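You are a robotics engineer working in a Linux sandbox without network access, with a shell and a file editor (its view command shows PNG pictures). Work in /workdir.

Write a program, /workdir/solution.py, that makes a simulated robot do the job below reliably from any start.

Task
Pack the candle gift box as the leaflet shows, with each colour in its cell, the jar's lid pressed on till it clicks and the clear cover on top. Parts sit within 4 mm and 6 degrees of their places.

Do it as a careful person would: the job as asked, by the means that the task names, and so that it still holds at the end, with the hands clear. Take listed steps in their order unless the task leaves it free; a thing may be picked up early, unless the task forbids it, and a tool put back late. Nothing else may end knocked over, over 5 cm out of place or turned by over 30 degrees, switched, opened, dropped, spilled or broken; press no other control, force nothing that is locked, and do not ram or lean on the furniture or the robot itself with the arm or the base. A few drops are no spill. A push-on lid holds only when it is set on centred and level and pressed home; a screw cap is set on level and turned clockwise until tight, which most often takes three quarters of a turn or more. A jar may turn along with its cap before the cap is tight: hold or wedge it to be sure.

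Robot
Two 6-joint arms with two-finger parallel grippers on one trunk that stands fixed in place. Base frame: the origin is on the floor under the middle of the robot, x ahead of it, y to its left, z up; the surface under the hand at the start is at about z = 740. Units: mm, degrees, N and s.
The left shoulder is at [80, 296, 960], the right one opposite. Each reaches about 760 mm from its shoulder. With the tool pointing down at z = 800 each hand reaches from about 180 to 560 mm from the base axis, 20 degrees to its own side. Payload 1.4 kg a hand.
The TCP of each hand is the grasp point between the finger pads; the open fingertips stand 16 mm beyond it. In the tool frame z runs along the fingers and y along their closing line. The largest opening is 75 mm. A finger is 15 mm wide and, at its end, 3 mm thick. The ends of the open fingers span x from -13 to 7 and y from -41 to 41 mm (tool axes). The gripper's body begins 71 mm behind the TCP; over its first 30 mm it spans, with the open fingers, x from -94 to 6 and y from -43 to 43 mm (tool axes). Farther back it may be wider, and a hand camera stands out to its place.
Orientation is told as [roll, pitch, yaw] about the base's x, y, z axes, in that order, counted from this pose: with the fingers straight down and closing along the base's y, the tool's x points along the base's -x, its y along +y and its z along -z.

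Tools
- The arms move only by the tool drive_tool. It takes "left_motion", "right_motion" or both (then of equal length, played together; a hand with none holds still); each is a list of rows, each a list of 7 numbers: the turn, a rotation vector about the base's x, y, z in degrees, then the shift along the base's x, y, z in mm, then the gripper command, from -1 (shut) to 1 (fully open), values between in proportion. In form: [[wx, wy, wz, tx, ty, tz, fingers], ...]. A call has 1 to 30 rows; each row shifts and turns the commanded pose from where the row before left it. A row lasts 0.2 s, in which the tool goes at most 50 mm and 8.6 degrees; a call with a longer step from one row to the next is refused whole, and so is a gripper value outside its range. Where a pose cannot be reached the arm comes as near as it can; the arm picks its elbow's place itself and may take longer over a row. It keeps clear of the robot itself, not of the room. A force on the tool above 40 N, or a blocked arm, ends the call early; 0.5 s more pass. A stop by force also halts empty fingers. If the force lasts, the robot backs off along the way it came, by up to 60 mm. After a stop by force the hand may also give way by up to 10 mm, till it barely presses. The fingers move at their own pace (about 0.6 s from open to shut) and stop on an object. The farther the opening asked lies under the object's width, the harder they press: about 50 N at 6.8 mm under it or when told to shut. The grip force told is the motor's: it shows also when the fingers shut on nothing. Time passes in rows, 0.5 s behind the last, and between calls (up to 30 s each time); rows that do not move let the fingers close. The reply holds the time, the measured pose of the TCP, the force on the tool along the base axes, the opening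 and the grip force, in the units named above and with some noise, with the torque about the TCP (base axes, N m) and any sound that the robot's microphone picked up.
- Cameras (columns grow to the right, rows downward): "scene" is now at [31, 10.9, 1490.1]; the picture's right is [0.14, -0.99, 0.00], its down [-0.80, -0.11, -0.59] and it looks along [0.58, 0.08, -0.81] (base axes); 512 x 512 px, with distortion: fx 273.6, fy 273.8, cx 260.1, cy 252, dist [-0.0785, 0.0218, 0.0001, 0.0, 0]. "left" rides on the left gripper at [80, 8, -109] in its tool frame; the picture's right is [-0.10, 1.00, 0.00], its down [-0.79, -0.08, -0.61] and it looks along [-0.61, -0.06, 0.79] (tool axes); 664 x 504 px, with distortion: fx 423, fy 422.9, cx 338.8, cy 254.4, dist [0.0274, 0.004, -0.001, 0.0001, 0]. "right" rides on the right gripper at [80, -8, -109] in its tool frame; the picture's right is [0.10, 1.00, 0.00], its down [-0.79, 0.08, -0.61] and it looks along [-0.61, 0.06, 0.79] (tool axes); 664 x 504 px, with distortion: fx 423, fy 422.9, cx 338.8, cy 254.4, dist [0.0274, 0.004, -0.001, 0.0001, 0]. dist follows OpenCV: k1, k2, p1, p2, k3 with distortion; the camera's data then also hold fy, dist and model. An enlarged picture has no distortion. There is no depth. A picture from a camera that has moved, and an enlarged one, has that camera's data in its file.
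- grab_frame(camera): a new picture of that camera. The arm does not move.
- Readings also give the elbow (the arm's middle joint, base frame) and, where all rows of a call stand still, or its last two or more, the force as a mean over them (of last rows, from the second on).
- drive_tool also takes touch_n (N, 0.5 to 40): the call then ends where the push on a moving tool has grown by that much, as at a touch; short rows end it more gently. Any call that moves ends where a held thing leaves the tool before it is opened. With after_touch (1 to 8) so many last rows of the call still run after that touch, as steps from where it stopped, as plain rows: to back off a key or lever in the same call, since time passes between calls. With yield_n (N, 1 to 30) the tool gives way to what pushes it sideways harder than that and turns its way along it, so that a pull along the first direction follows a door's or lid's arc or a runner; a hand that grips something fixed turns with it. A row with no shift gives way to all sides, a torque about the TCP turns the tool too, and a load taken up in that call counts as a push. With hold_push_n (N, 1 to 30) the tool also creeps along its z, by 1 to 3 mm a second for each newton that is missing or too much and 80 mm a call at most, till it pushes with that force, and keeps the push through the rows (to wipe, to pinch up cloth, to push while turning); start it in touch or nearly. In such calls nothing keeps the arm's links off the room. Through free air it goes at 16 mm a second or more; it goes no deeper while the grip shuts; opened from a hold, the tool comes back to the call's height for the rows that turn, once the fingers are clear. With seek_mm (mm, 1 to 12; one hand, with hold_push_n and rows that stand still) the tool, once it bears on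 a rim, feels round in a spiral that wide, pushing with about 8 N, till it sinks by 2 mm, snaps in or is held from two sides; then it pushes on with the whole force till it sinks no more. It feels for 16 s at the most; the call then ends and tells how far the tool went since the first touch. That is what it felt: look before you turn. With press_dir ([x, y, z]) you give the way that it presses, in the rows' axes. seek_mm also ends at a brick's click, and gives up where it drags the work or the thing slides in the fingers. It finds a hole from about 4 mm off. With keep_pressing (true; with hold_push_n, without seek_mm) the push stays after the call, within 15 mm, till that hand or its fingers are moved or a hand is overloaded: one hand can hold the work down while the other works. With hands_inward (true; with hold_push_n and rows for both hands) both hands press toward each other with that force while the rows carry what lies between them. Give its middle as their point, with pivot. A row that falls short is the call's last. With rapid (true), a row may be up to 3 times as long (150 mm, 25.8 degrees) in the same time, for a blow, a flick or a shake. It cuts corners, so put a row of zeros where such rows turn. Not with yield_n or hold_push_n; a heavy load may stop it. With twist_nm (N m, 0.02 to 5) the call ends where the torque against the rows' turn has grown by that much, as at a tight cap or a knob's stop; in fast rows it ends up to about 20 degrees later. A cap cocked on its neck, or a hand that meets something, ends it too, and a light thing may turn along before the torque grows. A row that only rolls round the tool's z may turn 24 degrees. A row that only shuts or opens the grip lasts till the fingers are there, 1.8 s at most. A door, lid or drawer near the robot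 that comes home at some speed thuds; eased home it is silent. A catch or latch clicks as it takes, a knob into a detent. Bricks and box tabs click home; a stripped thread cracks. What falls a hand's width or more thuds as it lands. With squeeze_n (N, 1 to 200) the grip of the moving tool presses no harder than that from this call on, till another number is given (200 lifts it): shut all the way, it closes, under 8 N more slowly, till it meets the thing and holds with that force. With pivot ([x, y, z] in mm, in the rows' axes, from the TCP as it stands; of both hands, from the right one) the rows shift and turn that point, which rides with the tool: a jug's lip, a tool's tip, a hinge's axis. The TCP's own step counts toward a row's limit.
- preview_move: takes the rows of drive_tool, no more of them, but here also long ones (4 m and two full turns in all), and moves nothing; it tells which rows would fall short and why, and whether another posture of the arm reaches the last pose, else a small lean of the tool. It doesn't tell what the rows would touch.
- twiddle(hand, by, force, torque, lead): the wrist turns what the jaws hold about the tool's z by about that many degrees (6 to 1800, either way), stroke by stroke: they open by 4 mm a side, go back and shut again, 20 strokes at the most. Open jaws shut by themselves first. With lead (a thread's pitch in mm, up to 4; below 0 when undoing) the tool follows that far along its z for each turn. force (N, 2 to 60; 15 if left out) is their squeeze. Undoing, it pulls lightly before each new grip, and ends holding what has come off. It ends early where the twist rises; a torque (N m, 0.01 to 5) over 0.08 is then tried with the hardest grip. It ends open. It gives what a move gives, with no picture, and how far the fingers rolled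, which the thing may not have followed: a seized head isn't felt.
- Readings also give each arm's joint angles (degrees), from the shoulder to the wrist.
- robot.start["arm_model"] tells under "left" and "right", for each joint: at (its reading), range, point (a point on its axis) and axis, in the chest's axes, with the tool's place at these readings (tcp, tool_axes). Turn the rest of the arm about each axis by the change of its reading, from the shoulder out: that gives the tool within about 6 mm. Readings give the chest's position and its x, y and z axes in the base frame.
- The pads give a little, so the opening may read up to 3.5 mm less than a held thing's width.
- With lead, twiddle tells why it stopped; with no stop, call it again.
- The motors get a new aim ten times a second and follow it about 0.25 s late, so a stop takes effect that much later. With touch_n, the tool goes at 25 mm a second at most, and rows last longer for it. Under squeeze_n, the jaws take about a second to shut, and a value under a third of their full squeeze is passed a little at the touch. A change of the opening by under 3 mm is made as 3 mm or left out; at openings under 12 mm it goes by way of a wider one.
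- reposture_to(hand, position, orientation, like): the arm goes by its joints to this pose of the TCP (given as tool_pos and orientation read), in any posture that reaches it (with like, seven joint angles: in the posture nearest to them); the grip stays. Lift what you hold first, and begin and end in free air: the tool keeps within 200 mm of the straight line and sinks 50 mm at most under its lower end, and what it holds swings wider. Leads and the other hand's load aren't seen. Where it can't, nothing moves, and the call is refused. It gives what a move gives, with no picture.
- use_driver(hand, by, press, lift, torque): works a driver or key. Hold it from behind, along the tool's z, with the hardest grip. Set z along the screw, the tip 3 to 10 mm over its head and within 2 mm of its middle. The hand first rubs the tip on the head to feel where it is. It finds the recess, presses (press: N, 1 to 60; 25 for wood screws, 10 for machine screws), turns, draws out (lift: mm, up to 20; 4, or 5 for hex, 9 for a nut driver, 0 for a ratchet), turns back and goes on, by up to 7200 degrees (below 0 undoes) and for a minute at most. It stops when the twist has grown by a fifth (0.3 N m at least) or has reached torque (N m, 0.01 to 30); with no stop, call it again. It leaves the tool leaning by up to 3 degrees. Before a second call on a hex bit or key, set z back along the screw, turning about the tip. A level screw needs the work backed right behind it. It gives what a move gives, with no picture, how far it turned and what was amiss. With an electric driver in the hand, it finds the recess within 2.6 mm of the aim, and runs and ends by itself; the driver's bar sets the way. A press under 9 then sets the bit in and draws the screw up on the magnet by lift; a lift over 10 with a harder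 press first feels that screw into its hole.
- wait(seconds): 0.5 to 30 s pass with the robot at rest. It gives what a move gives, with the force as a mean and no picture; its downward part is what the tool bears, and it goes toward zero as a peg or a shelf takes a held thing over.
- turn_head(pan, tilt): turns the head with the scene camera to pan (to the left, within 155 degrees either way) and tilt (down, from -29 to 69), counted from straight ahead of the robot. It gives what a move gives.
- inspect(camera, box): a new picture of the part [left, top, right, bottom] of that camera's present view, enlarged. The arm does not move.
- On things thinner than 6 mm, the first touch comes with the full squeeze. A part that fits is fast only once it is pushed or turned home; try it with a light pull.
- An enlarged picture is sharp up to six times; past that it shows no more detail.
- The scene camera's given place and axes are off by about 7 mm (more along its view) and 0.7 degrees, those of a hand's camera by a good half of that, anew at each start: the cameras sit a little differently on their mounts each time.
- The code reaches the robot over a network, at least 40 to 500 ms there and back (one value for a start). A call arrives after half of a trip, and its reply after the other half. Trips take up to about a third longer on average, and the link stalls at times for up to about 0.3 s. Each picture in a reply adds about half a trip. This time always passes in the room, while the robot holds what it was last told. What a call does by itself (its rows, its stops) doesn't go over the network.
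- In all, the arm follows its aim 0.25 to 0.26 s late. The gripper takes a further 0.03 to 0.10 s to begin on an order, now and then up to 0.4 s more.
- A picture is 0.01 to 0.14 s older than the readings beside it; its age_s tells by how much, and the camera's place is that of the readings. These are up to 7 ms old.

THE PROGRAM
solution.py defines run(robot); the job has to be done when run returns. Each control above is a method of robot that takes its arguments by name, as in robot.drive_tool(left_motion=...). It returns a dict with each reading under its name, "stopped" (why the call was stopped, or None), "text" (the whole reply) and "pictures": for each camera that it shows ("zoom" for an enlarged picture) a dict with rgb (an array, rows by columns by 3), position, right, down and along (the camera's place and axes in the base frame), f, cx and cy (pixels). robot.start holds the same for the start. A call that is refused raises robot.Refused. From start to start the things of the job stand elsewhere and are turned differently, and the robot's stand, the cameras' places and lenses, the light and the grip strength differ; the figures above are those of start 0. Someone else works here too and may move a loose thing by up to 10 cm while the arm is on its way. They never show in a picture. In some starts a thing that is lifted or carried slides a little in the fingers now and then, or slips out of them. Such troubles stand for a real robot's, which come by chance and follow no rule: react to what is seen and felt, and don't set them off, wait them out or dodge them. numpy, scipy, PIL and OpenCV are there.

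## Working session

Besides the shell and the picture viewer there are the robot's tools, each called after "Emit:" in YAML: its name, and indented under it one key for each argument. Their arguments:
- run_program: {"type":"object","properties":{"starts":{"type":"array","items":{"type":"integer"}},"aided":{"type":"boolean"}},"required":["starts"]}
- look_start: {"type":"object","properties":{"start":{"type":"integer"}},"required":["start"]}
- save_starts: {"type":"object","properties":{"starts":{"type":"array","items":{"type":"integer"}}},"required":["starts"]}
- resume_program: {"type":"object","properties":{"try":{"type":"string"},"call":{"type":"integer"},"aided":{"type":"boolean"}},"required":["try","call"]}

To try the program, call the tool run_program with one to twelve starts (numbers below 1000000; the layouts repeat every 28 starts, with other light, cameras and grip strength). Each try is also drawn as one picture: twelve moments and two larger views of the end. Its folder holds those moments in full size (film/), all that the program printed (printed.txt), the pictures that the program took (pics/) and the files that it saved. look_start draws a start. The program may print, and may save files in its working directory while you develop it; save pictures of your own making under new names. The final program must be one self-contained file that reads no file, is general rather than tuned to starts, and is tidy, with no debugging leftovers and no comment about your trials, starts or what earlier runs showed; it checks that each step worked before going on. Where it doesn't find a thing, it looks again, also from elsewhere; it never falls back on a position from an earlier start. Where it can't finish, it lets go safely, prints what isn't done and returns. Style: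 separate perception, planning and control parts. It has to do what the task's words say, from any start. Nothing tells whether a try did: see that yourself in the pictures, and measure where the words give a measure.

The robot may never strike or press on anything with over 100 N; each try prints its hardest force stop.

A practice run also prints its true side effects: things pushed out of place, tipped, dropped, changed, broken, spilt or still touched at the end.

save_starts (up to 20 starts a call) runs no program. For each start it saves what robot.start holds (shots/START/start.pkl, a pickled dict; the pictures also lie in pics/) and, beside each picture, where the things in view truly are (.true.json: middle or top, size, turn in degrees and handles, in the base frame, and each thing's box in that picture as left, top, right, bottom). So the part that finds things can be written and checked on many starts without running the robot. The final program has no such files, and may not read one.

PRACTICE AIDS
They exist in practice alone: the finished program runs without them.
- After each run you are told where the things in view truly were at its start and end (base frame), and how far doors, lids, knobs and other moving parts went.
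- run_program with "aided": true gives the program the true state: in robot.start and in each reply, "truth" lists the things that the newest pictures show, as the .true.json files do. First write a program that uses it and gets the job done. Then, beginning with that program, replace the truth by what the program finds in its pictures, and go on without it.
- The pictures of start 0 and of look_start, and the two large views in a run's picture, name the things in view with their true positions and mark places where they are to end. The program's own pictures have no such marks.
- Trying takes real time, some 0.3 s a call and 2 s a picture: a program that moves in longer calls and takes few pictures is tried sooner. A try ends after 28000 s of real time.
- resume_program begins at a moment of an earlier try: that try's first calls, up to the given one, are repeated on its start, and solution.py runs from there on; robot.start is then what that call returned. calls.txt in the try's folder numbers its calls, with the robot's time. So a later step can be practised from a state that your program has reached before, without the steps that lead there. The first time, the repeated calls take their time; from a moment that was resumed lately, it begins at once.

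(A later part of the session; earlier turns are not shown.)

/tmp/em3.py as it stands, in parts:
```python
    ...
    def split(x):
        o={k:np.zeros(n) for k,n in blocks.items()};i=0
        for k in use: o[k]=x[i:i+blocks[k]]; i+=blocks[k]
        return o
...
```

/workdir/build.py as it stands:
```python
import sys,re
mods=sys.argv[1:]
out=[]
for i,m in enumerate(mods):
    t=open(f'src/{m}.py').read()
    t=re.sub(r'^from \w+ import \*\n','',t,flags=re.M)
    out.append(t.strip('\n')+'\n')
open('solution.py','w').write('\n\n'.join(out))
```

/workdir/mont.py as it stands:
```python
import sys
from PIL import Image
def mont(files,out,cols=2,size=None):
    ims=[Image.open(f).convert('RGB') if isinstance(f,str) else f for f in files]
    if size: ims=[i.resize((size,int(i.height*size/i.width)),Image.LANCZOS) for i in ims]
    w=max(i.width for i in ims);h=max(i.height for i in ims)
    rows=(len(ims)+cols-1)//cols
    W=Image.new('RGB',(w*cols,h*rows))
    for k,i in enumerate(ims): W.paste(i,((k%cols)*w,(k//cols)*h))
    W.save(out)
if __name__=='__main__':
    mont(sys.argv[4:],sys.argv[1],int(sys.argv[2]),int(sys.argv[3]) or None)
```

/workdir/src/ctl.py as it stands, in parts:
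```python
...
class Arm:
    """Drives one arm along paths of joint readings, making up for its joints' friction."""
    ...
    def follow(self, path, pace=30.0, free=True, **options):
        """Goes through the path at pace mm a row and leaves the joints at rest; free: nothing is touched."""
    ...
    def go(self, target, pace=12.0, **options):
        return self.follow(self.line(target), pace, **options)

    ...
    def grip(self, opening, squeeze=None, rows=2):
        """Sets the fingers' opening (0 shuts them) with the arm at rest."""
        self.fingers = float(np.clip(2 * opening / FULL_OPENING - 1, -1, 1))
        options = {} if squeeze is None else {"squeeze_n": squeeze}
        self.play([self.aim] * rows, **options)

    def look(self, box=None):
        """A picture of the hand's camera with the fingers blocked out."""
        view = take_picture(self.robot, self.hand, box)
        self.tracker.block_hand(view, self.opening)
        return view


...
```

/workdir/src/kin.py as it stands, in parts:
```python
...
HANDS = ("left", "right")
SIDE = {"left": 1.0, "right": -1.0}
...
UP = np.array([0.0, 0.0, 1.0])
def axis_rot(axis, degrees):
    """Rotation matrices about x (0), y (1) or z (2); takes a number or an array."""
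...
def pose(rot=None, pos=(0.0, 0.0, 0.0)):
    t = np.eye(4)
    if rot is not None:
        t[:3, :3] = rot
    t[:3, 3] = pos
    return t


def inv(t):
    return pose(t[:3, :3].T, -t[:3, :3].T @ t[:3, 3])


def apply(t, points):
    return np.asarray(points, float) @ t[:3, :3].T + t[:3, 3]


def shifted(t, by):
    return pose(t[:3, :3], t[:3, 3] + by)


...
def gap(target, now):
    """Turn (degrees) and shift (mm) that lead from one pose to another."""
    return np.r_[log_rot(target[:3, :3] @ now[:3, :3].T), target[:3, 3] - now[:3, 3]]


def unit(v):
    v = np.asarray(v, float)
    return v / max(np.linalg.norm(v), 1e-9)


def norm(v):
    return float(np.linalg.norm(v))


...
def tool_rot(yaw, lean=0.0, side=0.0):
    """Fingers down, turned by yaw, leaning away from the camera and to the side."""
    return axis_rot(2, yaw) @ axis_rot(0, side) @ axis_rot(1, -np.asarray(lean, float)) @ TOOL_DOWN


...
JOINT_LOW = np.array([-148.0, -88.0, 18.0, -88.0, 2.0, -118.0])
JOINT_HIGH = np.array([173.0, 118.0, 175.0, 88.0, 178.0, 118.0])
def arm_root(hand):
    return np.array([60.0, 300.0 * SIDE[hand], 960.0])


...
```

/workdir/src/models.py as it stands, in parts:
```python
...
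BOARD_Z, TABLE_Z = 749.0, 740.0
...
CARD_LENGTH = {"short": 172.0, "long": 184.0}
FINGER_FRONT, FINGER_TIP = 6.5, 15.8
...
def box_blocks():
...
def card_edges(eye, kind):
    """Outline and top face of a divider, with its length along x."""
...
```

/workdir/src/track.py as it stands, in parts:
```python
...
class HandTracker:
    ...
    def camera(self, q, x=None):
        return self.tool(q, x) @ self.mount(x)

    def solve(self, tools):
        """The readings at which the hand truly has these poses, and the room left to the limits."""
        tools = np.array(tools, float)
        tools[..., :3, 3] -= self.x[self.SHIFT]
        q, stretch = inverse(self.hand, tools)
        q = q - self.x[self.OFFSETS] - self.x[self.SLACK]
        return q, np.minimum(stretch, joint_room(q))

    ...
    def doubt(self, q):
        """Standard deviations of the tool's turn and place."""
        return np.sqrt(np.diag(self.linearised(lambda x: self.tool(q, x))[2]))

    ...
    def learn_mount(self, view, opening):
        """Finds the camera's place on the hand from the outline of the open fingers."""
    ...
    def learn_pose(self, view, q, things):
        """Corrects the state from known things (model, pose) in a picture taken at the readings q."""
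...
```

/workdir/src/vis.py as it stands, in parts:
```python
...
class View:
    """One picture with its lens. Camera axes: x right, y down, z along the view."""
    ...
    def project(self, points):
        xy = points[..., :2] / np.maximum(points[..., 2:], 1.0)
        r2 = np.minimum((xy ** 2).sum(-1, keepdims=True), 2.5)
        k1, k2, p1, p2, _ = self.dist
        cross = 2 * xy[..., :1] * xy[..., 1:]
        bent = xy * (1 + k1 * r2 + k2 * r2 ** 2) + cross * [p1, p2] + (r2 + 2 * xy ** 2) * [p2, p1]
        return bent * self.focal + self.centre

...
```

View /workdir/start0/pics/000_scene.png

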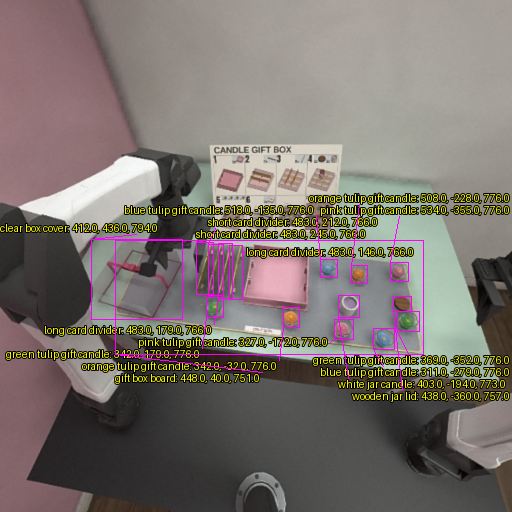

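```bash
cd /workdir && ls runs/* shots/0 shots/0/pics && cat shots/0/pics/*scene.true.json | head -c 6000; cat src/p4.py
```

```text
runs/002_start3:
box.png
calls.txt
cover.png
film
film.png
leaf.png
leaf_a.png
leaf_b.png
leaf_c.png
leaf_d.png
parts.png
pics
printed.txt
rack.png
solution.py

runs/003_start3:
calls.txt
film
film.png
l1.pkl
l1.png
l2.pkl
l2.png
l3.pkl
l3.png
l4.pkl
l4.png
l5.pkl
l5.png
l6.pkl
l6.png
l7.pkl
l7.png
l8.pkl
l8.png
pics
printed.txt
s1.pkl
s1.png
s2.pkl
s2.png
solution.py

runs/004_start5:
calls.txt
film
film.png
l1.pkl
l1.png
l2.pkl
l2.png
l2z.pkl
l2z.png
l2zz.pkl
l2zz.png
l3.pkl
l3.png
l3z.pkl
l3z.png
l4.pkl
l4.png
l4z.pkl
l4z.png
pics
printed.txt
r1.pkl
r1.png
r1z.pkl
r1z.png
r2.pkl
r2.png
r2z.pkl
r2z.png
r3.pkl
r3.png
r3z.pkl
r3z.png
s1.pkl
s1.png
sbox.pkl
sbox.png
sl.pkl
sl.png
solution.py
sr.pkl
sr.png

runs/005_start5:
calls.txt
film
film.png
pics
printed.txt
solution.py

runs/006_start5:
calls.txt
film
film.png
log.pkl
pics
printed.txt
solution.py

runs/007_start10:
box.pkl
calls.txt
film
film.png
fl0.pkl
fl0.png
fl1.pkl
fl1.png
fl2.pkl
fl2.png
fl3.pkl
fl3.png
fr0.pkl
fr0.png
fr1.pkl
fr1.png
fr2.pkl
fr2.png
fr3.pkl
fr3.png
l00.pkl
l00.png
l01.pkl
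l01.png
l02.pkl
l02.png
l03.pkl
l03.png
l04.pkl
l04.png
l05.pkl
l05.png
l05_0.pkl
l05_0.png
l05_1.pkl
l05_1.png
l06.pkl
l06.png
l07.pkl
l07.png
l08.pkl
l08.png
l09.pkl
l09.png
l10.pkl
l10.png
l11.pkl
l11.png
l11_0.pkl
l11_0.png
l11_1.pkl
l11_1.png
l12.pkl
l12.png
l13.pkl
l13.png
l14.pkl
l14.png
l15.pkl
l15.png
l16.pkl
l16.png
l17.pkl
l17.png
l17_0.pkl
l17_0.png
l17_1.pkl
l17_1.png
l18.pkl
l18.png
l19.pkl
l19.png
l20.pkl
l20.png
l21.pkl
l21.png
pics
printed.txt
r00.pkl
r00.png
r01.pkl
r01.png
r02.pkl
r02.png
r03.pkl
r03.png
r04.pkl
r04.png
r05.pkl
r05.png
r05_0.pkl
r05_0.png
r05_1.pkl
r05_1.png
r06.pkl
r06.png
r07.pkl
r07.png
r08.pkl
r08.png
r09.pkl
r09.png
r10.pkl
r10.png
r11.pkl
r11.png
r11_0.pkl
r11_0.png
r11_1.pkl
r11_1.png
r12.pkl
r12.png
r13.pkl
r13.png
r14.pkl
r14.png
r15.pkl
r15.png
r16.pkl
r16.png
r17.pkl
r17.png
r17_0.pkl
r17_0.png
r17_1.pkl
r17_1.png
r18.pkl
r18.png
r19.pkl
r19.png
r20.pkl
r20.png
r21.pkl
r21.png
s0.pkl
s0.png
s1.pkl
s1.png
s2.pkl
s2.png
s3.pkl
s3.png
solution.py

runs/007_start4:
box.pkl
calls.txt
film
film.png
fl0.pkl
fl0.png
fl1.pkl
fl1.png
fl2.pkl
fl2.png
fl3.pkl
fl3.png
fr0.pkl
fr0.png
fr1.pkl
fr1.png
fr2.pkl
fr2.png
fr3.pkl
fr3.png
l00.pkl
l00.png
l01.pkl
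l01.png
l02.pkl
l02.png
l03.pkl
l03.png
l04.pkl
l04.png
l05.pkl
l05.png
l05_0.pkl
l05_0.png
l05_1.pkl
l05_1.png
l06.pkl
l06.png
l07.pkl
l07.png
l08.pkl
l08.png
l09.pkl
l09.png
l10.pkl
l10.png
l11.pkl
l11.png
l11_0.pkl
l11_0.png
l11_1.pkl
l11_1.png
l12.pkl
l12.png
l13.pkl
l13.png
l14.pkl
l14.png
l15.pkl
l15.png
l16.pkl
l16.png
l17.pkl
l17.png
l17_0.pkl
l17_0.png
l17_1.pkl
l17_1.png
l18.pkl
l18.png
l19.pkl
l19.png
l20.pkl
l20.png
l21.pkl
l21.png
pics
printed.txt
r00.pkl
r00.png
r01.pkl
r01.png
r02.pkl
r02.png
r03.pkl
r03.png
r04.pkl
r04.png
r05.pkl
r05.png
r05_0.pkl
r05_0.png
r05_1.pkl
r05_1.png
r06.pkl
r06.png
r07.pkl
r07.png
r08.pkl
r08.png
r09.pkl
r09.png
r10.pkl
r10.png
r11.pkl
r11.png
r11_0.pkl
r11_0.png
r11_1.pkl
r11_1.png
r12.pkl
r12.png
r13.pkl
r13.png
r14.pkl
r14.png
r15.pkl
r15.png
r16.pkl
r16.png
r17.pkl
r17.png
r17_0.pkl
r17_0.png
r17_1.pkl
r17_1.png
r18.pkl
r18.png
r19.pkl
r19.png
r20.pkl
r20.png
r21.pkl
r21.png
s0.pkl
s0.png
s1.pkl
s1.png
s2.pkl
s2.png
s3.pkl
s3.png
solution.py

shots/0:
pics
start.pkl

shots/0/pics:
000_left.json
000_left.png
000_left.true.json
000_right.json
000_right.png
000_right.true.json
000_scene.json
000_scene.png
000_scene.true.json
{"time_s": 0.0, "things": [{"name": "short card divider", "centre": [483.0, 245.0, 766.0], "size": [172.0, 3.0, 34.0], "yaw": 0.0, "tilt": 0, "foot_top_z": [749.0, 783.0], "box": [196, 242, 213, 294]}, {"name": "short card divider", "centre": [483.0, 212.0, 766.0], "size": [172.0, 3.0, 34.0], "yaw": 0.0, "tilt": 0, "foot_top_z": [749.0, 783.0], "box": [208, 244, 223, 295]}, {"name": "long card divider", "centre": [483.0, 179.0, 766.0], "size": [184.0, 3.0, 34.0], "yaw": 0.0, "tilt": 180, "foot_top_z": [749.0, 783.0], "box": [218, 243, 232, 298]}, {"name": "long card divider", "centre": [483.0, 146.0, 766.0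], "size": [184.0, 3.0, 34.0], "yaw": 0.0, "tilt": 180, "foot_top_z": [749.0, 783.0], "box": [229, 245, 242, 299]}, {"name": "pink tulip gift candle", "centre": [534.0, -355.0, 776.0], "size": [44.0, 44.0, 54.0], "yaw": 131.0, "tilt": 0, "foot_top_z": [749.0, 803.0], "box": [390, 262, 408, 281]}, {"name": "pink tulip gift candle", "centre": [327.0, -172.0, 776.0], "size": [44.0, 44.0, 54.0], "yaw": 146.0, "tilt": 0, "foot_top_z": [749.0, 803.0], "box": [334, 319, 353, 339]}, {"name": "green tulip gift candle", "centre": [342.0, 179.0, 776.0], "size": [44.0, 44.0, 54.0], "yaw": -109.0, "tilt": 0, "foot_top_z": [749.0, 803.0], "box": [206, 297, 223, 317]}, {"name": "green tulip gift candle", "centre": [369.0, -352.0, 776.0], "size": [44.0, 44.0, 54.0], "yaw": 131.0, "tilt": 0, "foot_top_z": [749.0, 803.0], "box": [397, 311, 419, 331]}, {"name": "orange tulip gift candle", "centre": [508.0, -228.0, 776.0], "size": [44.0, 44.0, 54.0], "yaw": -141.0, "tilt": 0, "foot_top_z": [749.0, 803.0], "box": [351, 265, 367, 283]}, {"name": "orange tulip gift candle", "centre": [342.0, -32.0, 776.0], "size": [44.0, 44.0, 54.0], "yaw": 176.0, "tilt": 0, "foot_top_z": [749.0, 803.0], "box": [283, 307, 299, 327]}, {"name": "blue tulip gift candle", "centre": [311.0, -279.0, 776.0], "size": [44.0, 44.0, 54.0], "yaw": 117.0, "tilt": 0, "foot_top_z": [749.0, 803.0], "box": [373, 328, 394, 349]}, {"name": "blue tulip gift candle", "centre": [518.0, -135.0, 776.0], "size": [44.0, 44.0, 54.0], "yaw": -90.0, "tilt": 0, "foot_top_z": [749.0, 803.0], "box": [320, 259, 337, 277]}, {"name": "white jar candle", "centre": [403.0, -194.0, 773.0], "size": [46.0, 46.0, 48.0], "yaw": -4.0, "tilt": 0, "foot_top_z": [749.0, 797.0], "box": [338, 295, 359, 317]}, {"name": "clear box cover", "centre": [412.0, 436.0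, 794.0], "size": [188.0, 200.0, 90.0], "yaw": 82.0, "tilt": 0, "foot_top_z": [749.0, 839.0], "handles": [[412.0, 436.0, 830.0]], "box": [91, 239, 182, 319]}, {"name": "wooden jar lid", "centre": [438.0, -360.0, 757.0], "size": [46.0, 46.0, 16.0], "yaw": 90.0, "tilt": 0, "foot_top_z": [749.0, 765.0], "box": [393, 296, 411, 311]}, {"name": "gift box board", "centre": [448.0, 40.0, 751.0], "size": [880.0, 300.0, 22.0], "yaw": -90.0, "tilt": 0, "foot_top_z": [740.0, 762.0], "box": [115, 240, 423, 354]}]}from probelib import *
def run(robot):
    p=P(robot); tr={t['name']:t for t in robot.start['truth']}
    d=[t for t in robot.start['truth'] if t['name'].startswith('short')]
    bx,by=d[0]['centre'][0],max(t['centre'][1] for t in d)-230
    rng=np.random.default_rng(1)
    park={h:pose(tool_rot(0),(250,430*SIDE[h],960)) for h in HANDS}
    for h in HANDS: p.go(h,park[h],quiet=True)
    a=p.snap('s0','scene'); p.zoom('s1','scene',a,(bx,by,770),48); p.zoom('s2','scene',a,(bx,by+180,770),48);p.zoom('s3','scene',a,(bx+170,by,820),85)
    for h in HANDS:
        k=0
        while k<22:
            yaw=rng.uniform(-130,130); lean=rng.uniform(-15,30); side=rng.uniform(-8,8)
            R=tool_rot(yaw,lean,side); pos=np.array([bx+rng.uniform(-140,30),by+rng.uniform(-120,120),rng.uniform(850,930)])
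            T=pose(R,pos); cam=apply(T,[80,0,-109]); al=R@[-.61,0,.79]; al=al+.2*R@[.79,0,.61]
            hit=cam+al*(770-cam[2])/al[2]
            if inverse(h,T)[1]<5 or norm(hit[:2]-[bx,by])>60: continue
            p.go(h,T,still=3,quiet=True); p.st=robot.wait(seconds=.5); p.snap(f'{h[0]}{k:02d}',h); k+=1
            if k%6==0:
                q=inverse(h,T)[0]
                for j,sg in enumerate((1,-1)):
                    p.go(h,forward(h,q+sg*np.array([2,-3,-3,3,3,3])*[1,1,1,1,1,1]*(1 if sg>0 else .8)),quiet=True)
                    p.go(h,T,still=3,quiet=True); p.st=robot.wait(seconds=.5); p.snap(f'{h[0]}{k-1:02d}_{j}',h)
        p.go(h,park[h],quiet=True)
        for j,g in enumerate((1,.3,-.3,-1)):
            p.g[h]=g; p.rows(h,[np.zeros(6)]*4,quiet=True); p.snap(f'f{h[0]}{j}',h)
    pickle.dump((bx,by),open('box.pkl','wb'))
```

```bash
cd /workdir && python3 mont.py /tmp/m1.png 3 560 runs/004_start5/r1.png runs/004_start5/r1z.png runs/004_start5/r2z.png runs/004_start5/r3z.png runs/004_start5/l4.png runs/004_start5/l4z.png && python3 mont.py /tmp/m2.png 3 512 runs/002_start3/box.png runs/002_start3/rack.png runs/002_start3/cover.png runs/002_start3/parts.png runs/002_start3/leaf.png runs/007_start10/s0.png
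```

```text
(no output)
```

View /tmp/m1.png

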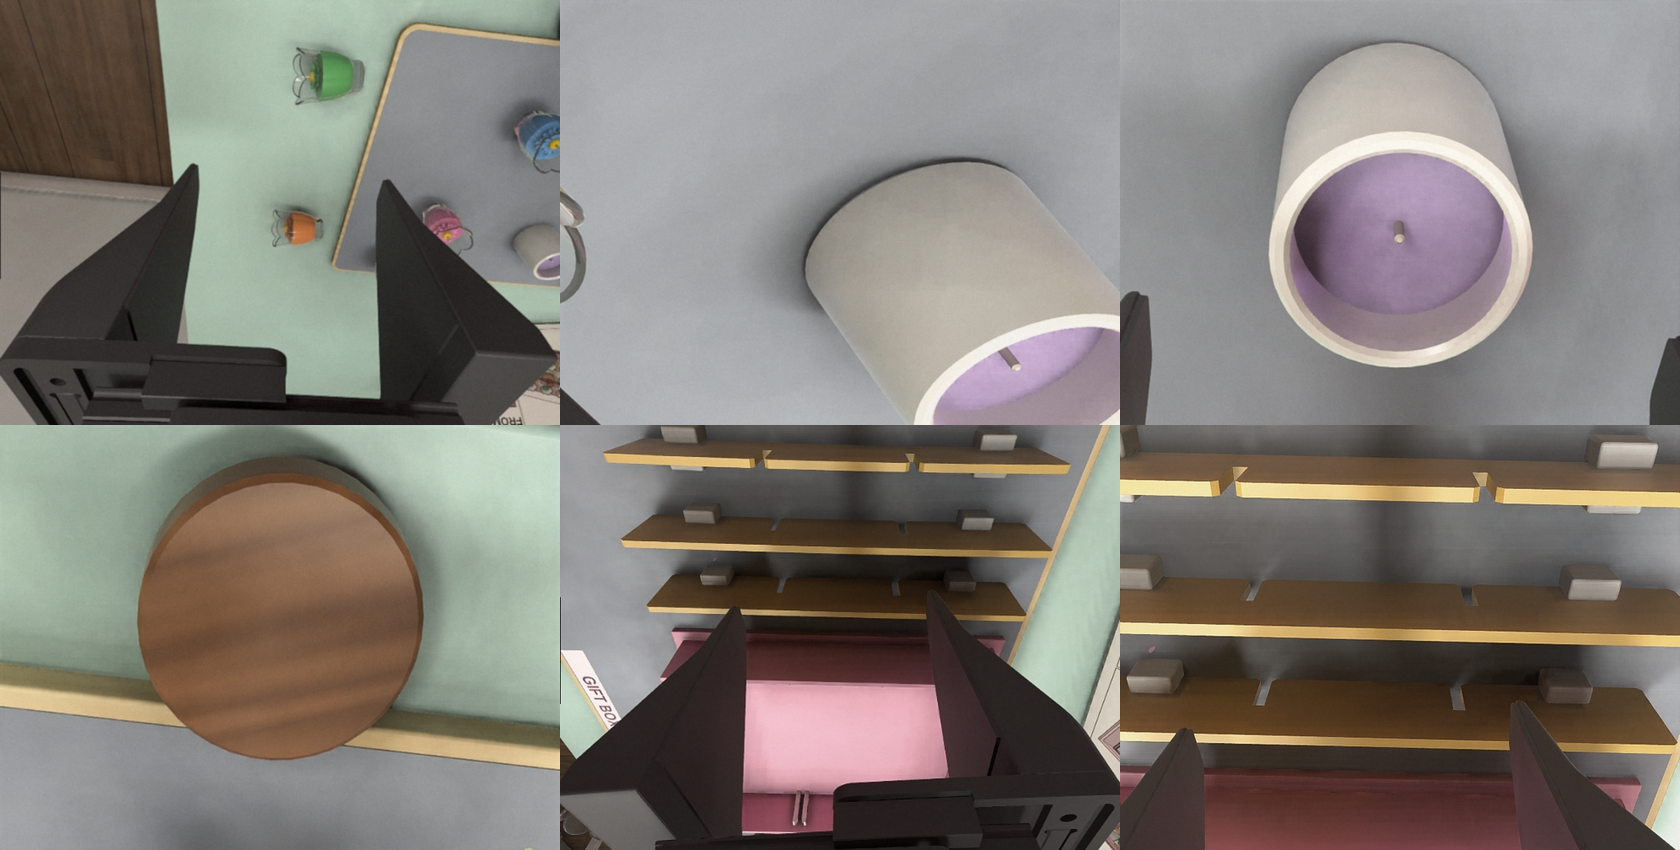

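View /tmp/m2.png

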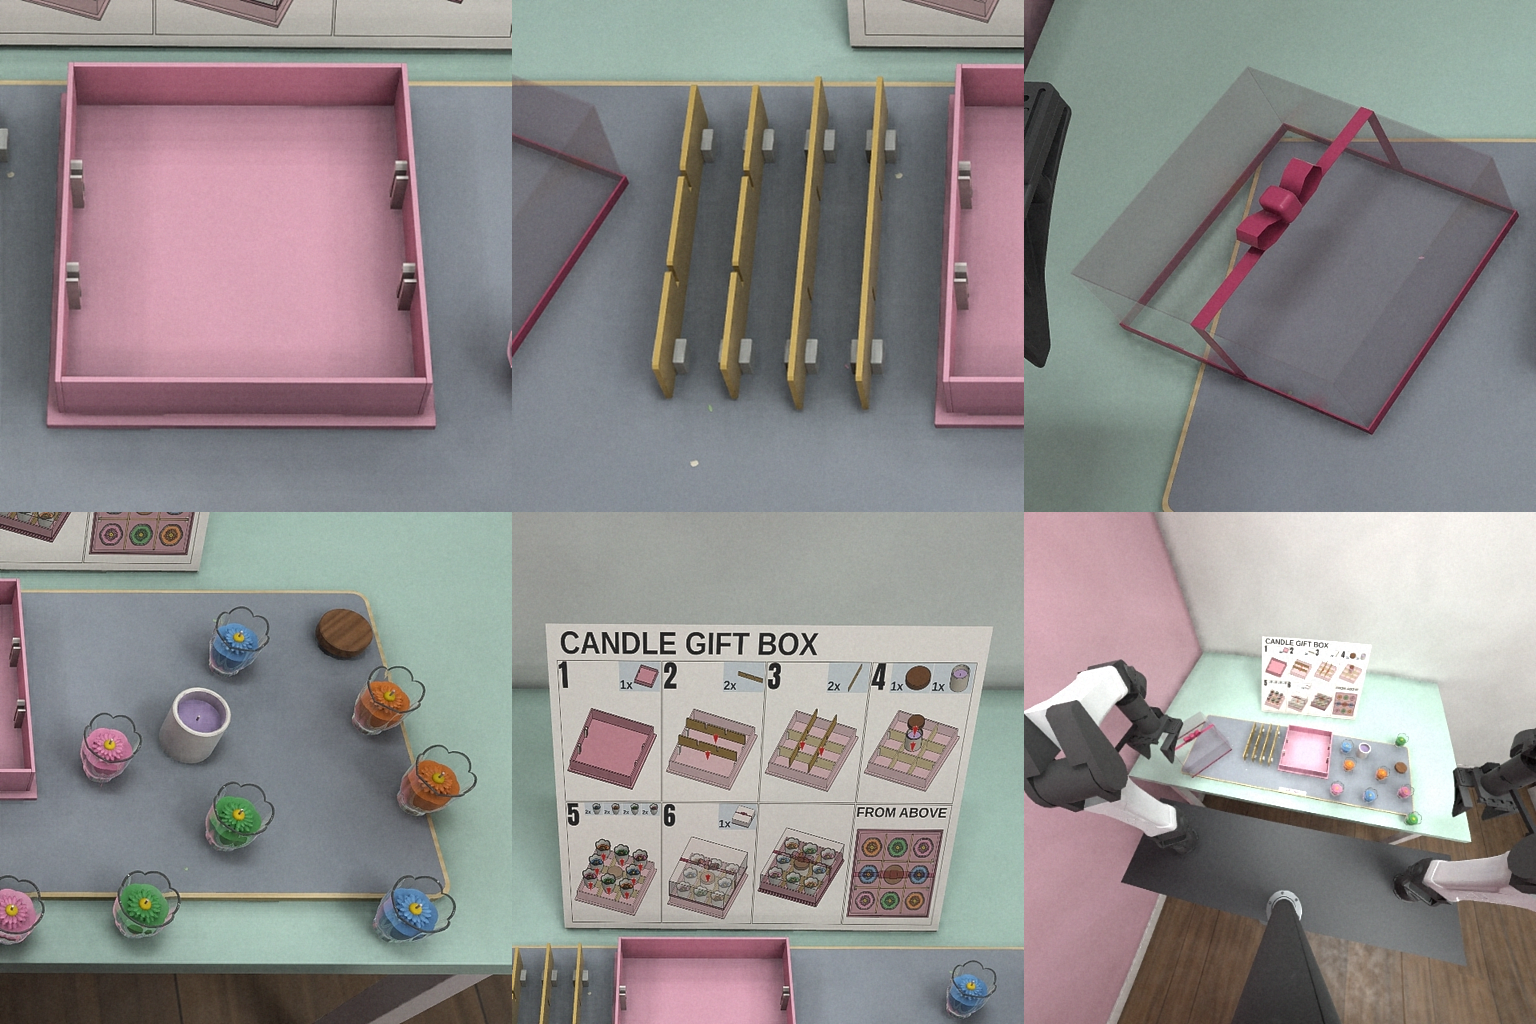

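```bash
cd /workdir && cat > src/plan.py <<'EOF'
from track import *

# ---------------------------------------------------------------- planning: room to move


class Block:
    def __init__(self, frame, low, high):
        low, high = np.asarray(low, float), np.asarray(high, float)
        self.back = inv(frame @ pose(None, (low + high) / 2))
        self.half = (high - low) / 2

    def excess(self, local):
        return np.abs(local) - self.half

    def distance(self, points):
        over = self.excess(apply(self.back, points))
        return np.sqrt((np.maximum(over, 0) ** 2).sum(-1)) + np.minimum(over.max(-1), 0)


class Drum(Block):
    """A round thing that widens evenly from its foot to its top."""

    def __init__(self, frame, foot, top, height):
        super().__init__(frame, (-top, -top, 0), (top, top, height))
        self.foot, self.top = foot, top

    def excess(self, local):
        radius = np.interp(local[..., 2], [-self.half[2], self.half[2]], [self.foot, self.top])
        return np.stack([np.hypot(local[..., 0], local[..., 1]) - radius, np.abs(local[..., 2]) - self.half[2]], -1)


def shell_points(low, high, spacing):
    """Points on the faces of a block."""
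    axes = [np.linspace(a, b, max(2, math.ceil((b - a) / spacing) + 1)) for a, b in zip(low, high)]
    grid = np.stack(np.meshgrid(*axes), -1).reshape(-1, 3)
    return grid[((grid == low) | (grid == high)).any(1)]


def hand_hull(opening, load=None):
    """Points (x, y, z, padding) on the fingers, the body, the camera and a load, in the tool frame."""
    levels = [-55.0, -41.0, -28.0, -15.0, -3.0, 6.0, FINGER_TIP]
    rows = []
    for z in (FINGER_TIP, 11, 6, 1, -4, -10, -16, -24, -32, -42, -55):
        back = np.interp(z, levels, [-68, -57, -45, -33, -20.6, -13.6, -4.5])
        thick = np.interp(z, levels, [24, 20, 14, 8.6, 6, 4.4, 3])
        for x in np.linspace(back, FINGER_FRONT, 3 if z > 8 else 5):
            rows += [[x, sign * (opening / 2 + y), z, 0] for sign in (1, -1) for y in (0, thick)]
    body = np.vstack([shell_points((-94, -48, -100), (6, 48, -68), 25), shell_points((10, -30, -135), (97, 30, -96), 22)])
    rows += [[*p, 4] for p in body] + [[-44, 0, -130, 48], [-44, 0, -170, 48]]
    return np.array(rows + ([] if load is None else [[*p, 0] for p in load]), float)


def clearance(tools, hull, obstacles):
    """The least distance between the hull at each pose and any obstacle (capped at 60 mm)."""
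    tools = np.asarray(tools).reshape(-1, 4, 4)
    points = (hull[:, :3] @ tools[:, :3, :3].transpose(0, 2, 1) + tools[:, None, :3, 3]).astype(np.float32)
    pads = np.broadcast_to(hull[:, 3], points.shape[:2])
    least = np.full(points.shape[:2], 60.0)
    lowest = points[..., 2] - pads
    for obstacle in obstacles:
        top = inv(obstacle.back)[2, 3] + np.abs(obstacle.back[:3, 2]) @ obstacle.half
        near = lowest < top + 60
        least[near] = np.minimum(least[near], obstacle.distance(points[near]) - pads[near])
    return least.min(1)


def raised(tracker, q, height, inward=0.0):
    """Readings that put the tool higher and nearer to the shoulder, as far as the joints allow."""
    tool = tracker.tool(q)
    back = unit((arm_root(tracker.hand) - tool[:3, 3]) * [1, 1, 0])
    lifted = tracker.solve(shifted(tool, UP * height + back * inward))[0]
    return np.clip(lifted, JOINT_LOW + 2, JOINT_HIGH - 2) if height or inward else q


def route(tracker, start, goal, hull, obstacles):
    """A path of readings over the obstacles, and how far it falls short of the wanted room."""
    ends = tracker.tool(np.array([start, goal]))
    room = clearance(ends, hull, obstacles)
    level = ends[:, 2, 3].max()
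    best = None
    for height, inward in ((None, 0), (0, 0), (25, 0), (50, 0), (80, 0), (120, 20), (120, 80), (180, 60)):
        stops = [start, goal]
        if height is not None:
            stops[1:1] = [raised(tracker, q, level + height - t[2, 3], inward) for q, t in zip(stops, ends)]
        path = np.vstack([np.linspace(a, b, 2 + int(np.abs(b - a).max() / 3))[1:] for a, b in zip(stops, stops[1:])])
        tools = tracker.tool(path)
        away = np.array([[norm(g[3:]) + 2 * norm(g[:3]) for g in (gap(t, end) for end in ends)] for t in tools])
        wanted = np.minimum((room - 1 + 0.25 * away).min(1), 28)
        lack = float((wanted - clearance(tools, hull, obstacles)).max())
        if best is None or lack < best[1] - 1:
            best = path, lack
        if lack <= 0:
            break
    return best
EOF
cat > src/devlog.py <<'EOF'
from ctl import *
import pickle
from PIL import Image
np.set_printoptions(precision=2,suppress=True,linewidth=170)
class DEV:
    n=0; tag=''; arms={}; extra=None; truth=None
def dev_state():
    return {h:dict(q=a.q.copy(),x=a.tracker.x.copy(),cov=a.tracker.cov.copy(),opening=a.opening,aim=a.aim.copy(),clock=a.reply['clock']) for h,a in DEV.arms.items()}
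def take_picture(robot,camera,box=None):
    r=robot.grab_frame(camera=camera) if box is None else robot.inspect(camera=camera,box=[int(v) for v in box])
    p=dict(list(r['pictures'].values())[0]); v=View(p)
    name='v%03d_%s%s_%s'%(DEV.n,camera[0],'' if box is None else 'z',DEV.tag); DEV.n+=1
    Image.fromarray(p.pop('rgb')).save(name+'.png',compress_level=1)
    DEV.truth=r.get('truth')
    p.update(cam=camera,box=box,truth=r.get('truth'),arms=dev_state(),extra=DEV.extra() if DEV.extra else None)
    pickle.dump(p,open(name+'.pkl','wb')); v.name=name
    return v
EOF
cat > src/p5.py <<'EOF'
from devlog import *
from plan import *
def run(robot):
    tr=robot.start['truth']
    d=[t for t in tr if t['name'].startswith('short')]
    bx,by=d[0]['centre'][0],max(t['centre'][1] for t in d)-230
    box=pose(None,(bx,by,BOARD_Z))
    cards=[('long',131),('long',164),('short',197),('short',230)]
    cards=[[k,box@pose(None,(0,y,0))] for k,y in cards]
    fixed=[Block(np.eye(4),(0,-900,700),(1200,900,749))]+[Block(box,*b) for b in box_blocks()]
    fixed.append(Block(box@pose(axis_rot(1,33),(180,0,-9)),(0,-240,0),(20,240,320)))
    for t in tr:
        c=t['centre']
        if 'tulip' in t['name'] or 'jar' in t['name']: fixed.append(Drum(pose(None,(c[0],c[1],t['foot_top_z'][0])),24,24,t['size'][2]))
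        if 'cover' in t['name']: fixed.append(Block(pose(axis_rot(2,t['yaw']),(c[0],c[1],749)),(-94,-100,0),(94,100,90)))
    def obst(skip=None): return fixed+[Block(p,(-CARD_LENGTH[k]/2,-1.5,0),(CARD_LENGTH[k]/2,1.5,34)) for i,(k,p) in enumerate(cards) if i!=skip]
    arms={h:Arm(robot,h) for h in HANDS}; DEV.arms=arms
    def extra(a): return [l for l in a.reply['text'].split('\n') if not l.startswith(('left_','right_','chest','clock','head'))]
    def say(a,s,T): print('%.1f'%a.reply['clock'],s,'miss',gap(T,a.tool),'F',a.force,'w',a.opening,a.reply['stopped'],*extra(a))
    def transit(a,T,load=None,skip=None):
        q,room=a.tracker.solve(T)
        path,lack=route(a.tracker,a.q,q,hand_hull(a.opening,load),obst(skip))
        ok=a.follow(path); say(a,'transit room %.1f lack %.1f ok %s'%(room,lack,ok),T)
    def learn(a,tag,things=None):
        DEV.tag=tag; v=a.look(); before=a.tool
        f=a.tracker.learn_pose(v,a.q,[(box_edges,box)]+(things or []))
        print('   learn',v.name,f.good,'score %.0f share %.2f surprise %.1f'%(f.score,f.share,f.surprise),'corr',gap(a.tool,before),'doubt',a.tracker.doubt(a.q))
    def settle(a,T,tol,at=(0,0,0)):
        for i in range(6):
            ok=a.settle(T,tol,at,tries=1); say(a,'  settle %s'%ok,T)
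            if ok: break
    for h in HANDS: transit(arms[h],pose(tool_rot(0),(250,430*SIDE[h],960)))
    DEV.tag='all'; sv=take_picture(robot,'scene')
    def szoom(tag,pt,half=43):
        DEV.tag=tag; c=sv.project(apply(inv(sv.told),pt)); return take_picture(robot,'scene',[c[0]-half,c[1]-half,c[0]+half,c[1]+half])
    szoom('box',(bx,by,770),48)
    a=arms['left']
    DEV.tag='mount'; print('mount',a.tracker.learn_mount(take_picture(robot,'left'),a.opening))
    for yaw,lean,p in ((-40,5,(-90,70,130)),(-90,15,(-20,90,110)),(0,0,(-80,60,110))):
        transit(a,pose(tool_rot(yaw,lean),box[:3,3]+p)); learn(a,'cal')
    print('lead',a.lead.T)
    for idx,target in ((3,box@pose(axis_rot(2,-90),(31,0,4))),(2,box@pose(axis_rot(2,-90),(-31,0,4))),(1,box@pose(None,(0,-29,4))),(0,box@pose(None,(0,29,4)))):
        kind,src=cards[idx]; half=CARD_LENGTH[kind]/2
        load=shell_points((-half,-1.5,0),(half,1.5,34),12)
        best=None
        for lean in range(-20,50,5):
            for off in range(-64,65,4):
                R=tool_rot(0,lean); G=pose(R,np.array([off,0,34-15])-R@[1,0,FINGER_TIP])
                Ts=np.array([src@G,shifted(src@G,UP*60),target@G,shifted(target@G,UP*50)])
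                room=a.tracker.solve(Ts)[1].min()
                if room<3: continue
                c=clearance(Ts[[0,2]],hand_hull(14),obst(idx)).min()
                s=min(room,12)+2*min(c,8)-abs(lean-5)*.1-abs(off)*.1
                if best is None or s>best[0]: best=(s,G,lean,off,room,c)
        print('GRASP',idx,best and best[2:]); G=best[1]
        a.grip(22)
        T=src@G
        transit(a,shifted(T,UP*40)); learn(a,'hover',[(lambda e,k=k:card_edges(e,k),p) for i,(k,p) in enumerate(cards) if abs(p[1,3]-by)>100])
        settle(a,shifted(T,UP*25),(1,1,1,1.5,1,2))
        a.go(T); say(a,'down',T); settle(a,T,(.7,.7,.5,1,.7,1.5))
        DEV.tag='atgrip'; a.look()
        a.grip(0,rows=4); say(a,'gripped',T); held=inv(a.tool)@src; print('held vs plan',gap(held,inv(G)))
        DEV.tag='gripped'; a.look()
        a.go(shifted(T,UP*55),pace=15); say(a,'lifted',shifted(T,UP*55))
        DEV.tag='lifted'; a.look()
        D=target@inv(held)
        transit(a,shifted(D,UP*50),apply(held,load),idx); learn(a,'over')
        at=apply(held,(0,0,0))
        settle(a,shifted(D,UP*40),(.4,.4,.3,.5,.5,1.5),at); learn(a,'over2'); szoom('over2',(bx,by,790),48)
        settle(a,shifted(D,UP*40),(.4,.4,.3,.5,.5,1.5),at)
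        for z in (33,25,12,0):
            a.go(shifted(D,UP*z),pace=5,free=False); say(a,'z%d'%z,shifted(D,UP*z))
            if z in(33,0): learn(a,'z%d'%z); szoom('z%d'%z,(bx,by,790),48)
        a.grip(14); say(a,'open',D)
        a.go(shifted(a.tool,UP*45)); cards[idx][1]=target
        learn(a,'after')
        print([ (t['name'],t['centre'],t['yaw'],t['tilt']) for t in DEV.truth if 'divider' in t['name'] or 'gift box' in t['name']])
    print('lead',a.lead.T)
    transit(a,pose(tool_rot(0),(250,430,960))); szoom('end',(bx,by,770),48)
EOF
python3 build.py kin vis models track plan ctl devlog p5 && python3 -c "import solution"
```

```text
(no output)
```

Emit:
run_program:
  starts: [0]
  aided: true

```text
start 0: the program ran to its end; ended at 220 s after 142 calls; force stops 0; side effects: none; picture: runs/008_start0/film.png
truly, at the start (base frame, mm): short card divider middle [483.0, 245.0, 766.0], turned 0.0 degrees; short card divider middle [483.0, 212.0, 766.0], turned 0.0 degrees; long card divider middle [483.0, 179.0, 766.0], turned 0.0 degrees; long card divider middle [483.0, 146.0, 766.0], turned 0.0 degrees; pink tulip gift candle middle [534.0, -355.0, 776.0], turned 131.0 degrees; pink tulip gift candle middle [327.0, -172.0, 776.0], turned 146.0 degrees; green tulip gift candle middle [342.0, 179.0, 776.0], turned -109.0 degrees; green tulip gift candle middle [369.0, -352.0, 776.0], turned 131.0 degrees; orange tulip gift candle middle [508.0, -228.0, 776.0], turned -141.0 degrees; orange tulip gift candle middle [342.0, -32.0, 776.0], turned 176.0 degrees; blue tulip gift candle middle [311.0, -279.0, 776.0], turned 117.0 degrees; blue tulip gift candle middle [518.0, -135.0, 776.0], turned -90.0 degrees; white jar candle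 middle [403.0, -194.0, 773.0], turned -4.0 degrees; clear box cover middle [412.0, 436.0, 794.0], turned 82.0 degrees; wooden jar lid middle [438.0, -360.0, 757.0], turned 90.0 degrees; gift box board middle [448.0, 40.0, 751.0], turned -90.0 degrees
truly, at the end (base frame, mm): short card divider middle [514.0, 14.0, 771.0], turned -91.0 degrees; short card divider middle [452.0, 15.0, 771.0], turned -90.0 degrees; long card divider middle [482.0, -14.0, 771.0], turned -1.0 degrees; long card divider middle [483.0, 44.0, 771.0], turned -1.0 degrees; pink tulip gift candle middle [534.0, -355.0, 776.0], turned 131.0 degrees; pink tulip gift candle middle [327.0, -172.0, 776.0], turned 146.0 degrees; green tulip gift candle middle [342.0, 179.0, 776.0], turned -109.0 degrees; green tulip gift candle middle [369.0, -352.0, 776.0], turned 131.0 degrees; orange tulip gift candle middle [508.0, -228.0, 776.0], turned -141.0 degrees; orange tulip gift candle middle [342.0, -32.0, 776.0], turned 176.0 degrees; blue tulip gift candle middle [311.0, -279.0, 776.0], turned 117.0 degrees; blue tulip gift candle middle [518.0, -135.0, 776.0], turned -90.0 degrees; white jar candle middle [403.0, -194.0, 773.0], turned -4.0 degrees; clear box cover middle [412.0, 436.0, 794.0], turned 82.0 degrees; wooden jar lid middle [438.0, -360.0, 757.0], turned 90.0 degrees
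he tool's z of: [150.0, -90.0]
195.7   settle False miss [-0.05  0.04 -0.06  0.13  1.1  -0.71] F [-2.8  1.6 -0.7] w 2.0 None left joints allow a turn about the tool's z of: [150.0, -90.0]
197.3   settle False miss [ 0.02 -0.09 -0.04  0.61  1.02 -1.01] F [-1.   0.8 -0.8] w 2.0 None left joints allow a turn about the tool's z of: [150.0, -90.0]
198.9   settle True miss [-0.19 -0.07  0.12  0.43  0.11 -0.91] F [-3.6  2.3 -1.1] w 2.0 None left joints allow a turn about the tool's z of: [150.0, -90.0]
   learn v047_l_over2 True score 150 share 0.54 surprise 0.9 corr [ 0.07  0.01  0.08  0.15  0.42 -0.45] doubt [0.1  0.1  0.22 0.26 0.19 0.31]
198.9   settle True miss [-0.25 -0.08  0.04  0.29 -0.31 -0.46] F [-3.6  2.3 -1.1] w 2.0 None left joints allow a turn about the tool's z of: [150.0, -90.0]
201.4 z33 miss [ 0.16 -0.02  0.12  0.31  1.54 -0.86] F [-2.4  1.3  0.1] w 2.0 None left joints allow a turn about the tool's z of: [150.0, -90.0]
   learn v049_l_z33 True score 155 share 0.56 surprise 0.9 corr [-0.   -0.05  0.07  0.34  0.24  0.24] doubt [0.1  0.1  0.21 0.23 0.18 0.3 ]
204.0 z25 miss [ 0.17  0.19  0.18  0.    0.86 -7.84] F [ 5.  -3.2  4.2] w 2.0 None left joints allow a turn about the tool's z of: [150.0, -90.0]
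206.7 z12 miss [-0.23 -0.24  0.36  1.17  0.58  0.63] F [ 1.  -0.1  0.1] w 2.0 None left joints allow a turn about the tool's z of: [150.0, -90.0]
209.1 z0 miss [-0.03 -0.01  0.31  1.47  0.54 -3.15] F [ 2.3 -1.3  1.6] w 2.0 None left joints allow a turn about the tool's z of: [150.0, -90.0]
   learn v051_l_z0 True score 110 share 0.52 surprise 1.1 corr [ 0.04  0.03  0.15  0.06  0.5  -0.38] doubt [0.11 0.11 0.22 0.32 0.17 0.3 ]
211.3 open miss [ 0.07  0.13  0.09  0.68  0.33 -2.2 ] F [ 4.6 -1.9 -0.2] w 14.0 None left joints allow a turn about the tool's z of: [150.0, -90.0]
   learn v053_l_after True score 163 share 0.57 surprise 0.9 corr [ 0.01  0.01  0.15  0.22  0.4  -0.22] doubt [0.1  0.1  0.22 0.25 0.2  0.31]
[('short card divider', [514.0, 14.0, 771.0], -91.0, 0), ('short card divider', [452.0, 15.0, 771.0], -90.0, 0), ('long card divider', [482.0, -14.0, 771.0], -1.0, 180), ('long card divider', [483.0, 44.0, 771.0], -1.0, 180), ('shallow pink gift box', [482.0, 15.0, 768.0], -90.0, 0)]
lead [[-0.03  0.06 -0.97  0.61  0.06  0.02]
 [ 0.58  1.64  0.79  0.54  0.64  0.48]]
219.6 transit room 16.4 lack -19.4 ok True miss [-0.25  0.73  0.48  0.07 -0.17 -5.69] F [-1.   0.2  0.7] w 14.0 None left joints allow a turn about the tool's z of: [90.0, -160.0]
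```

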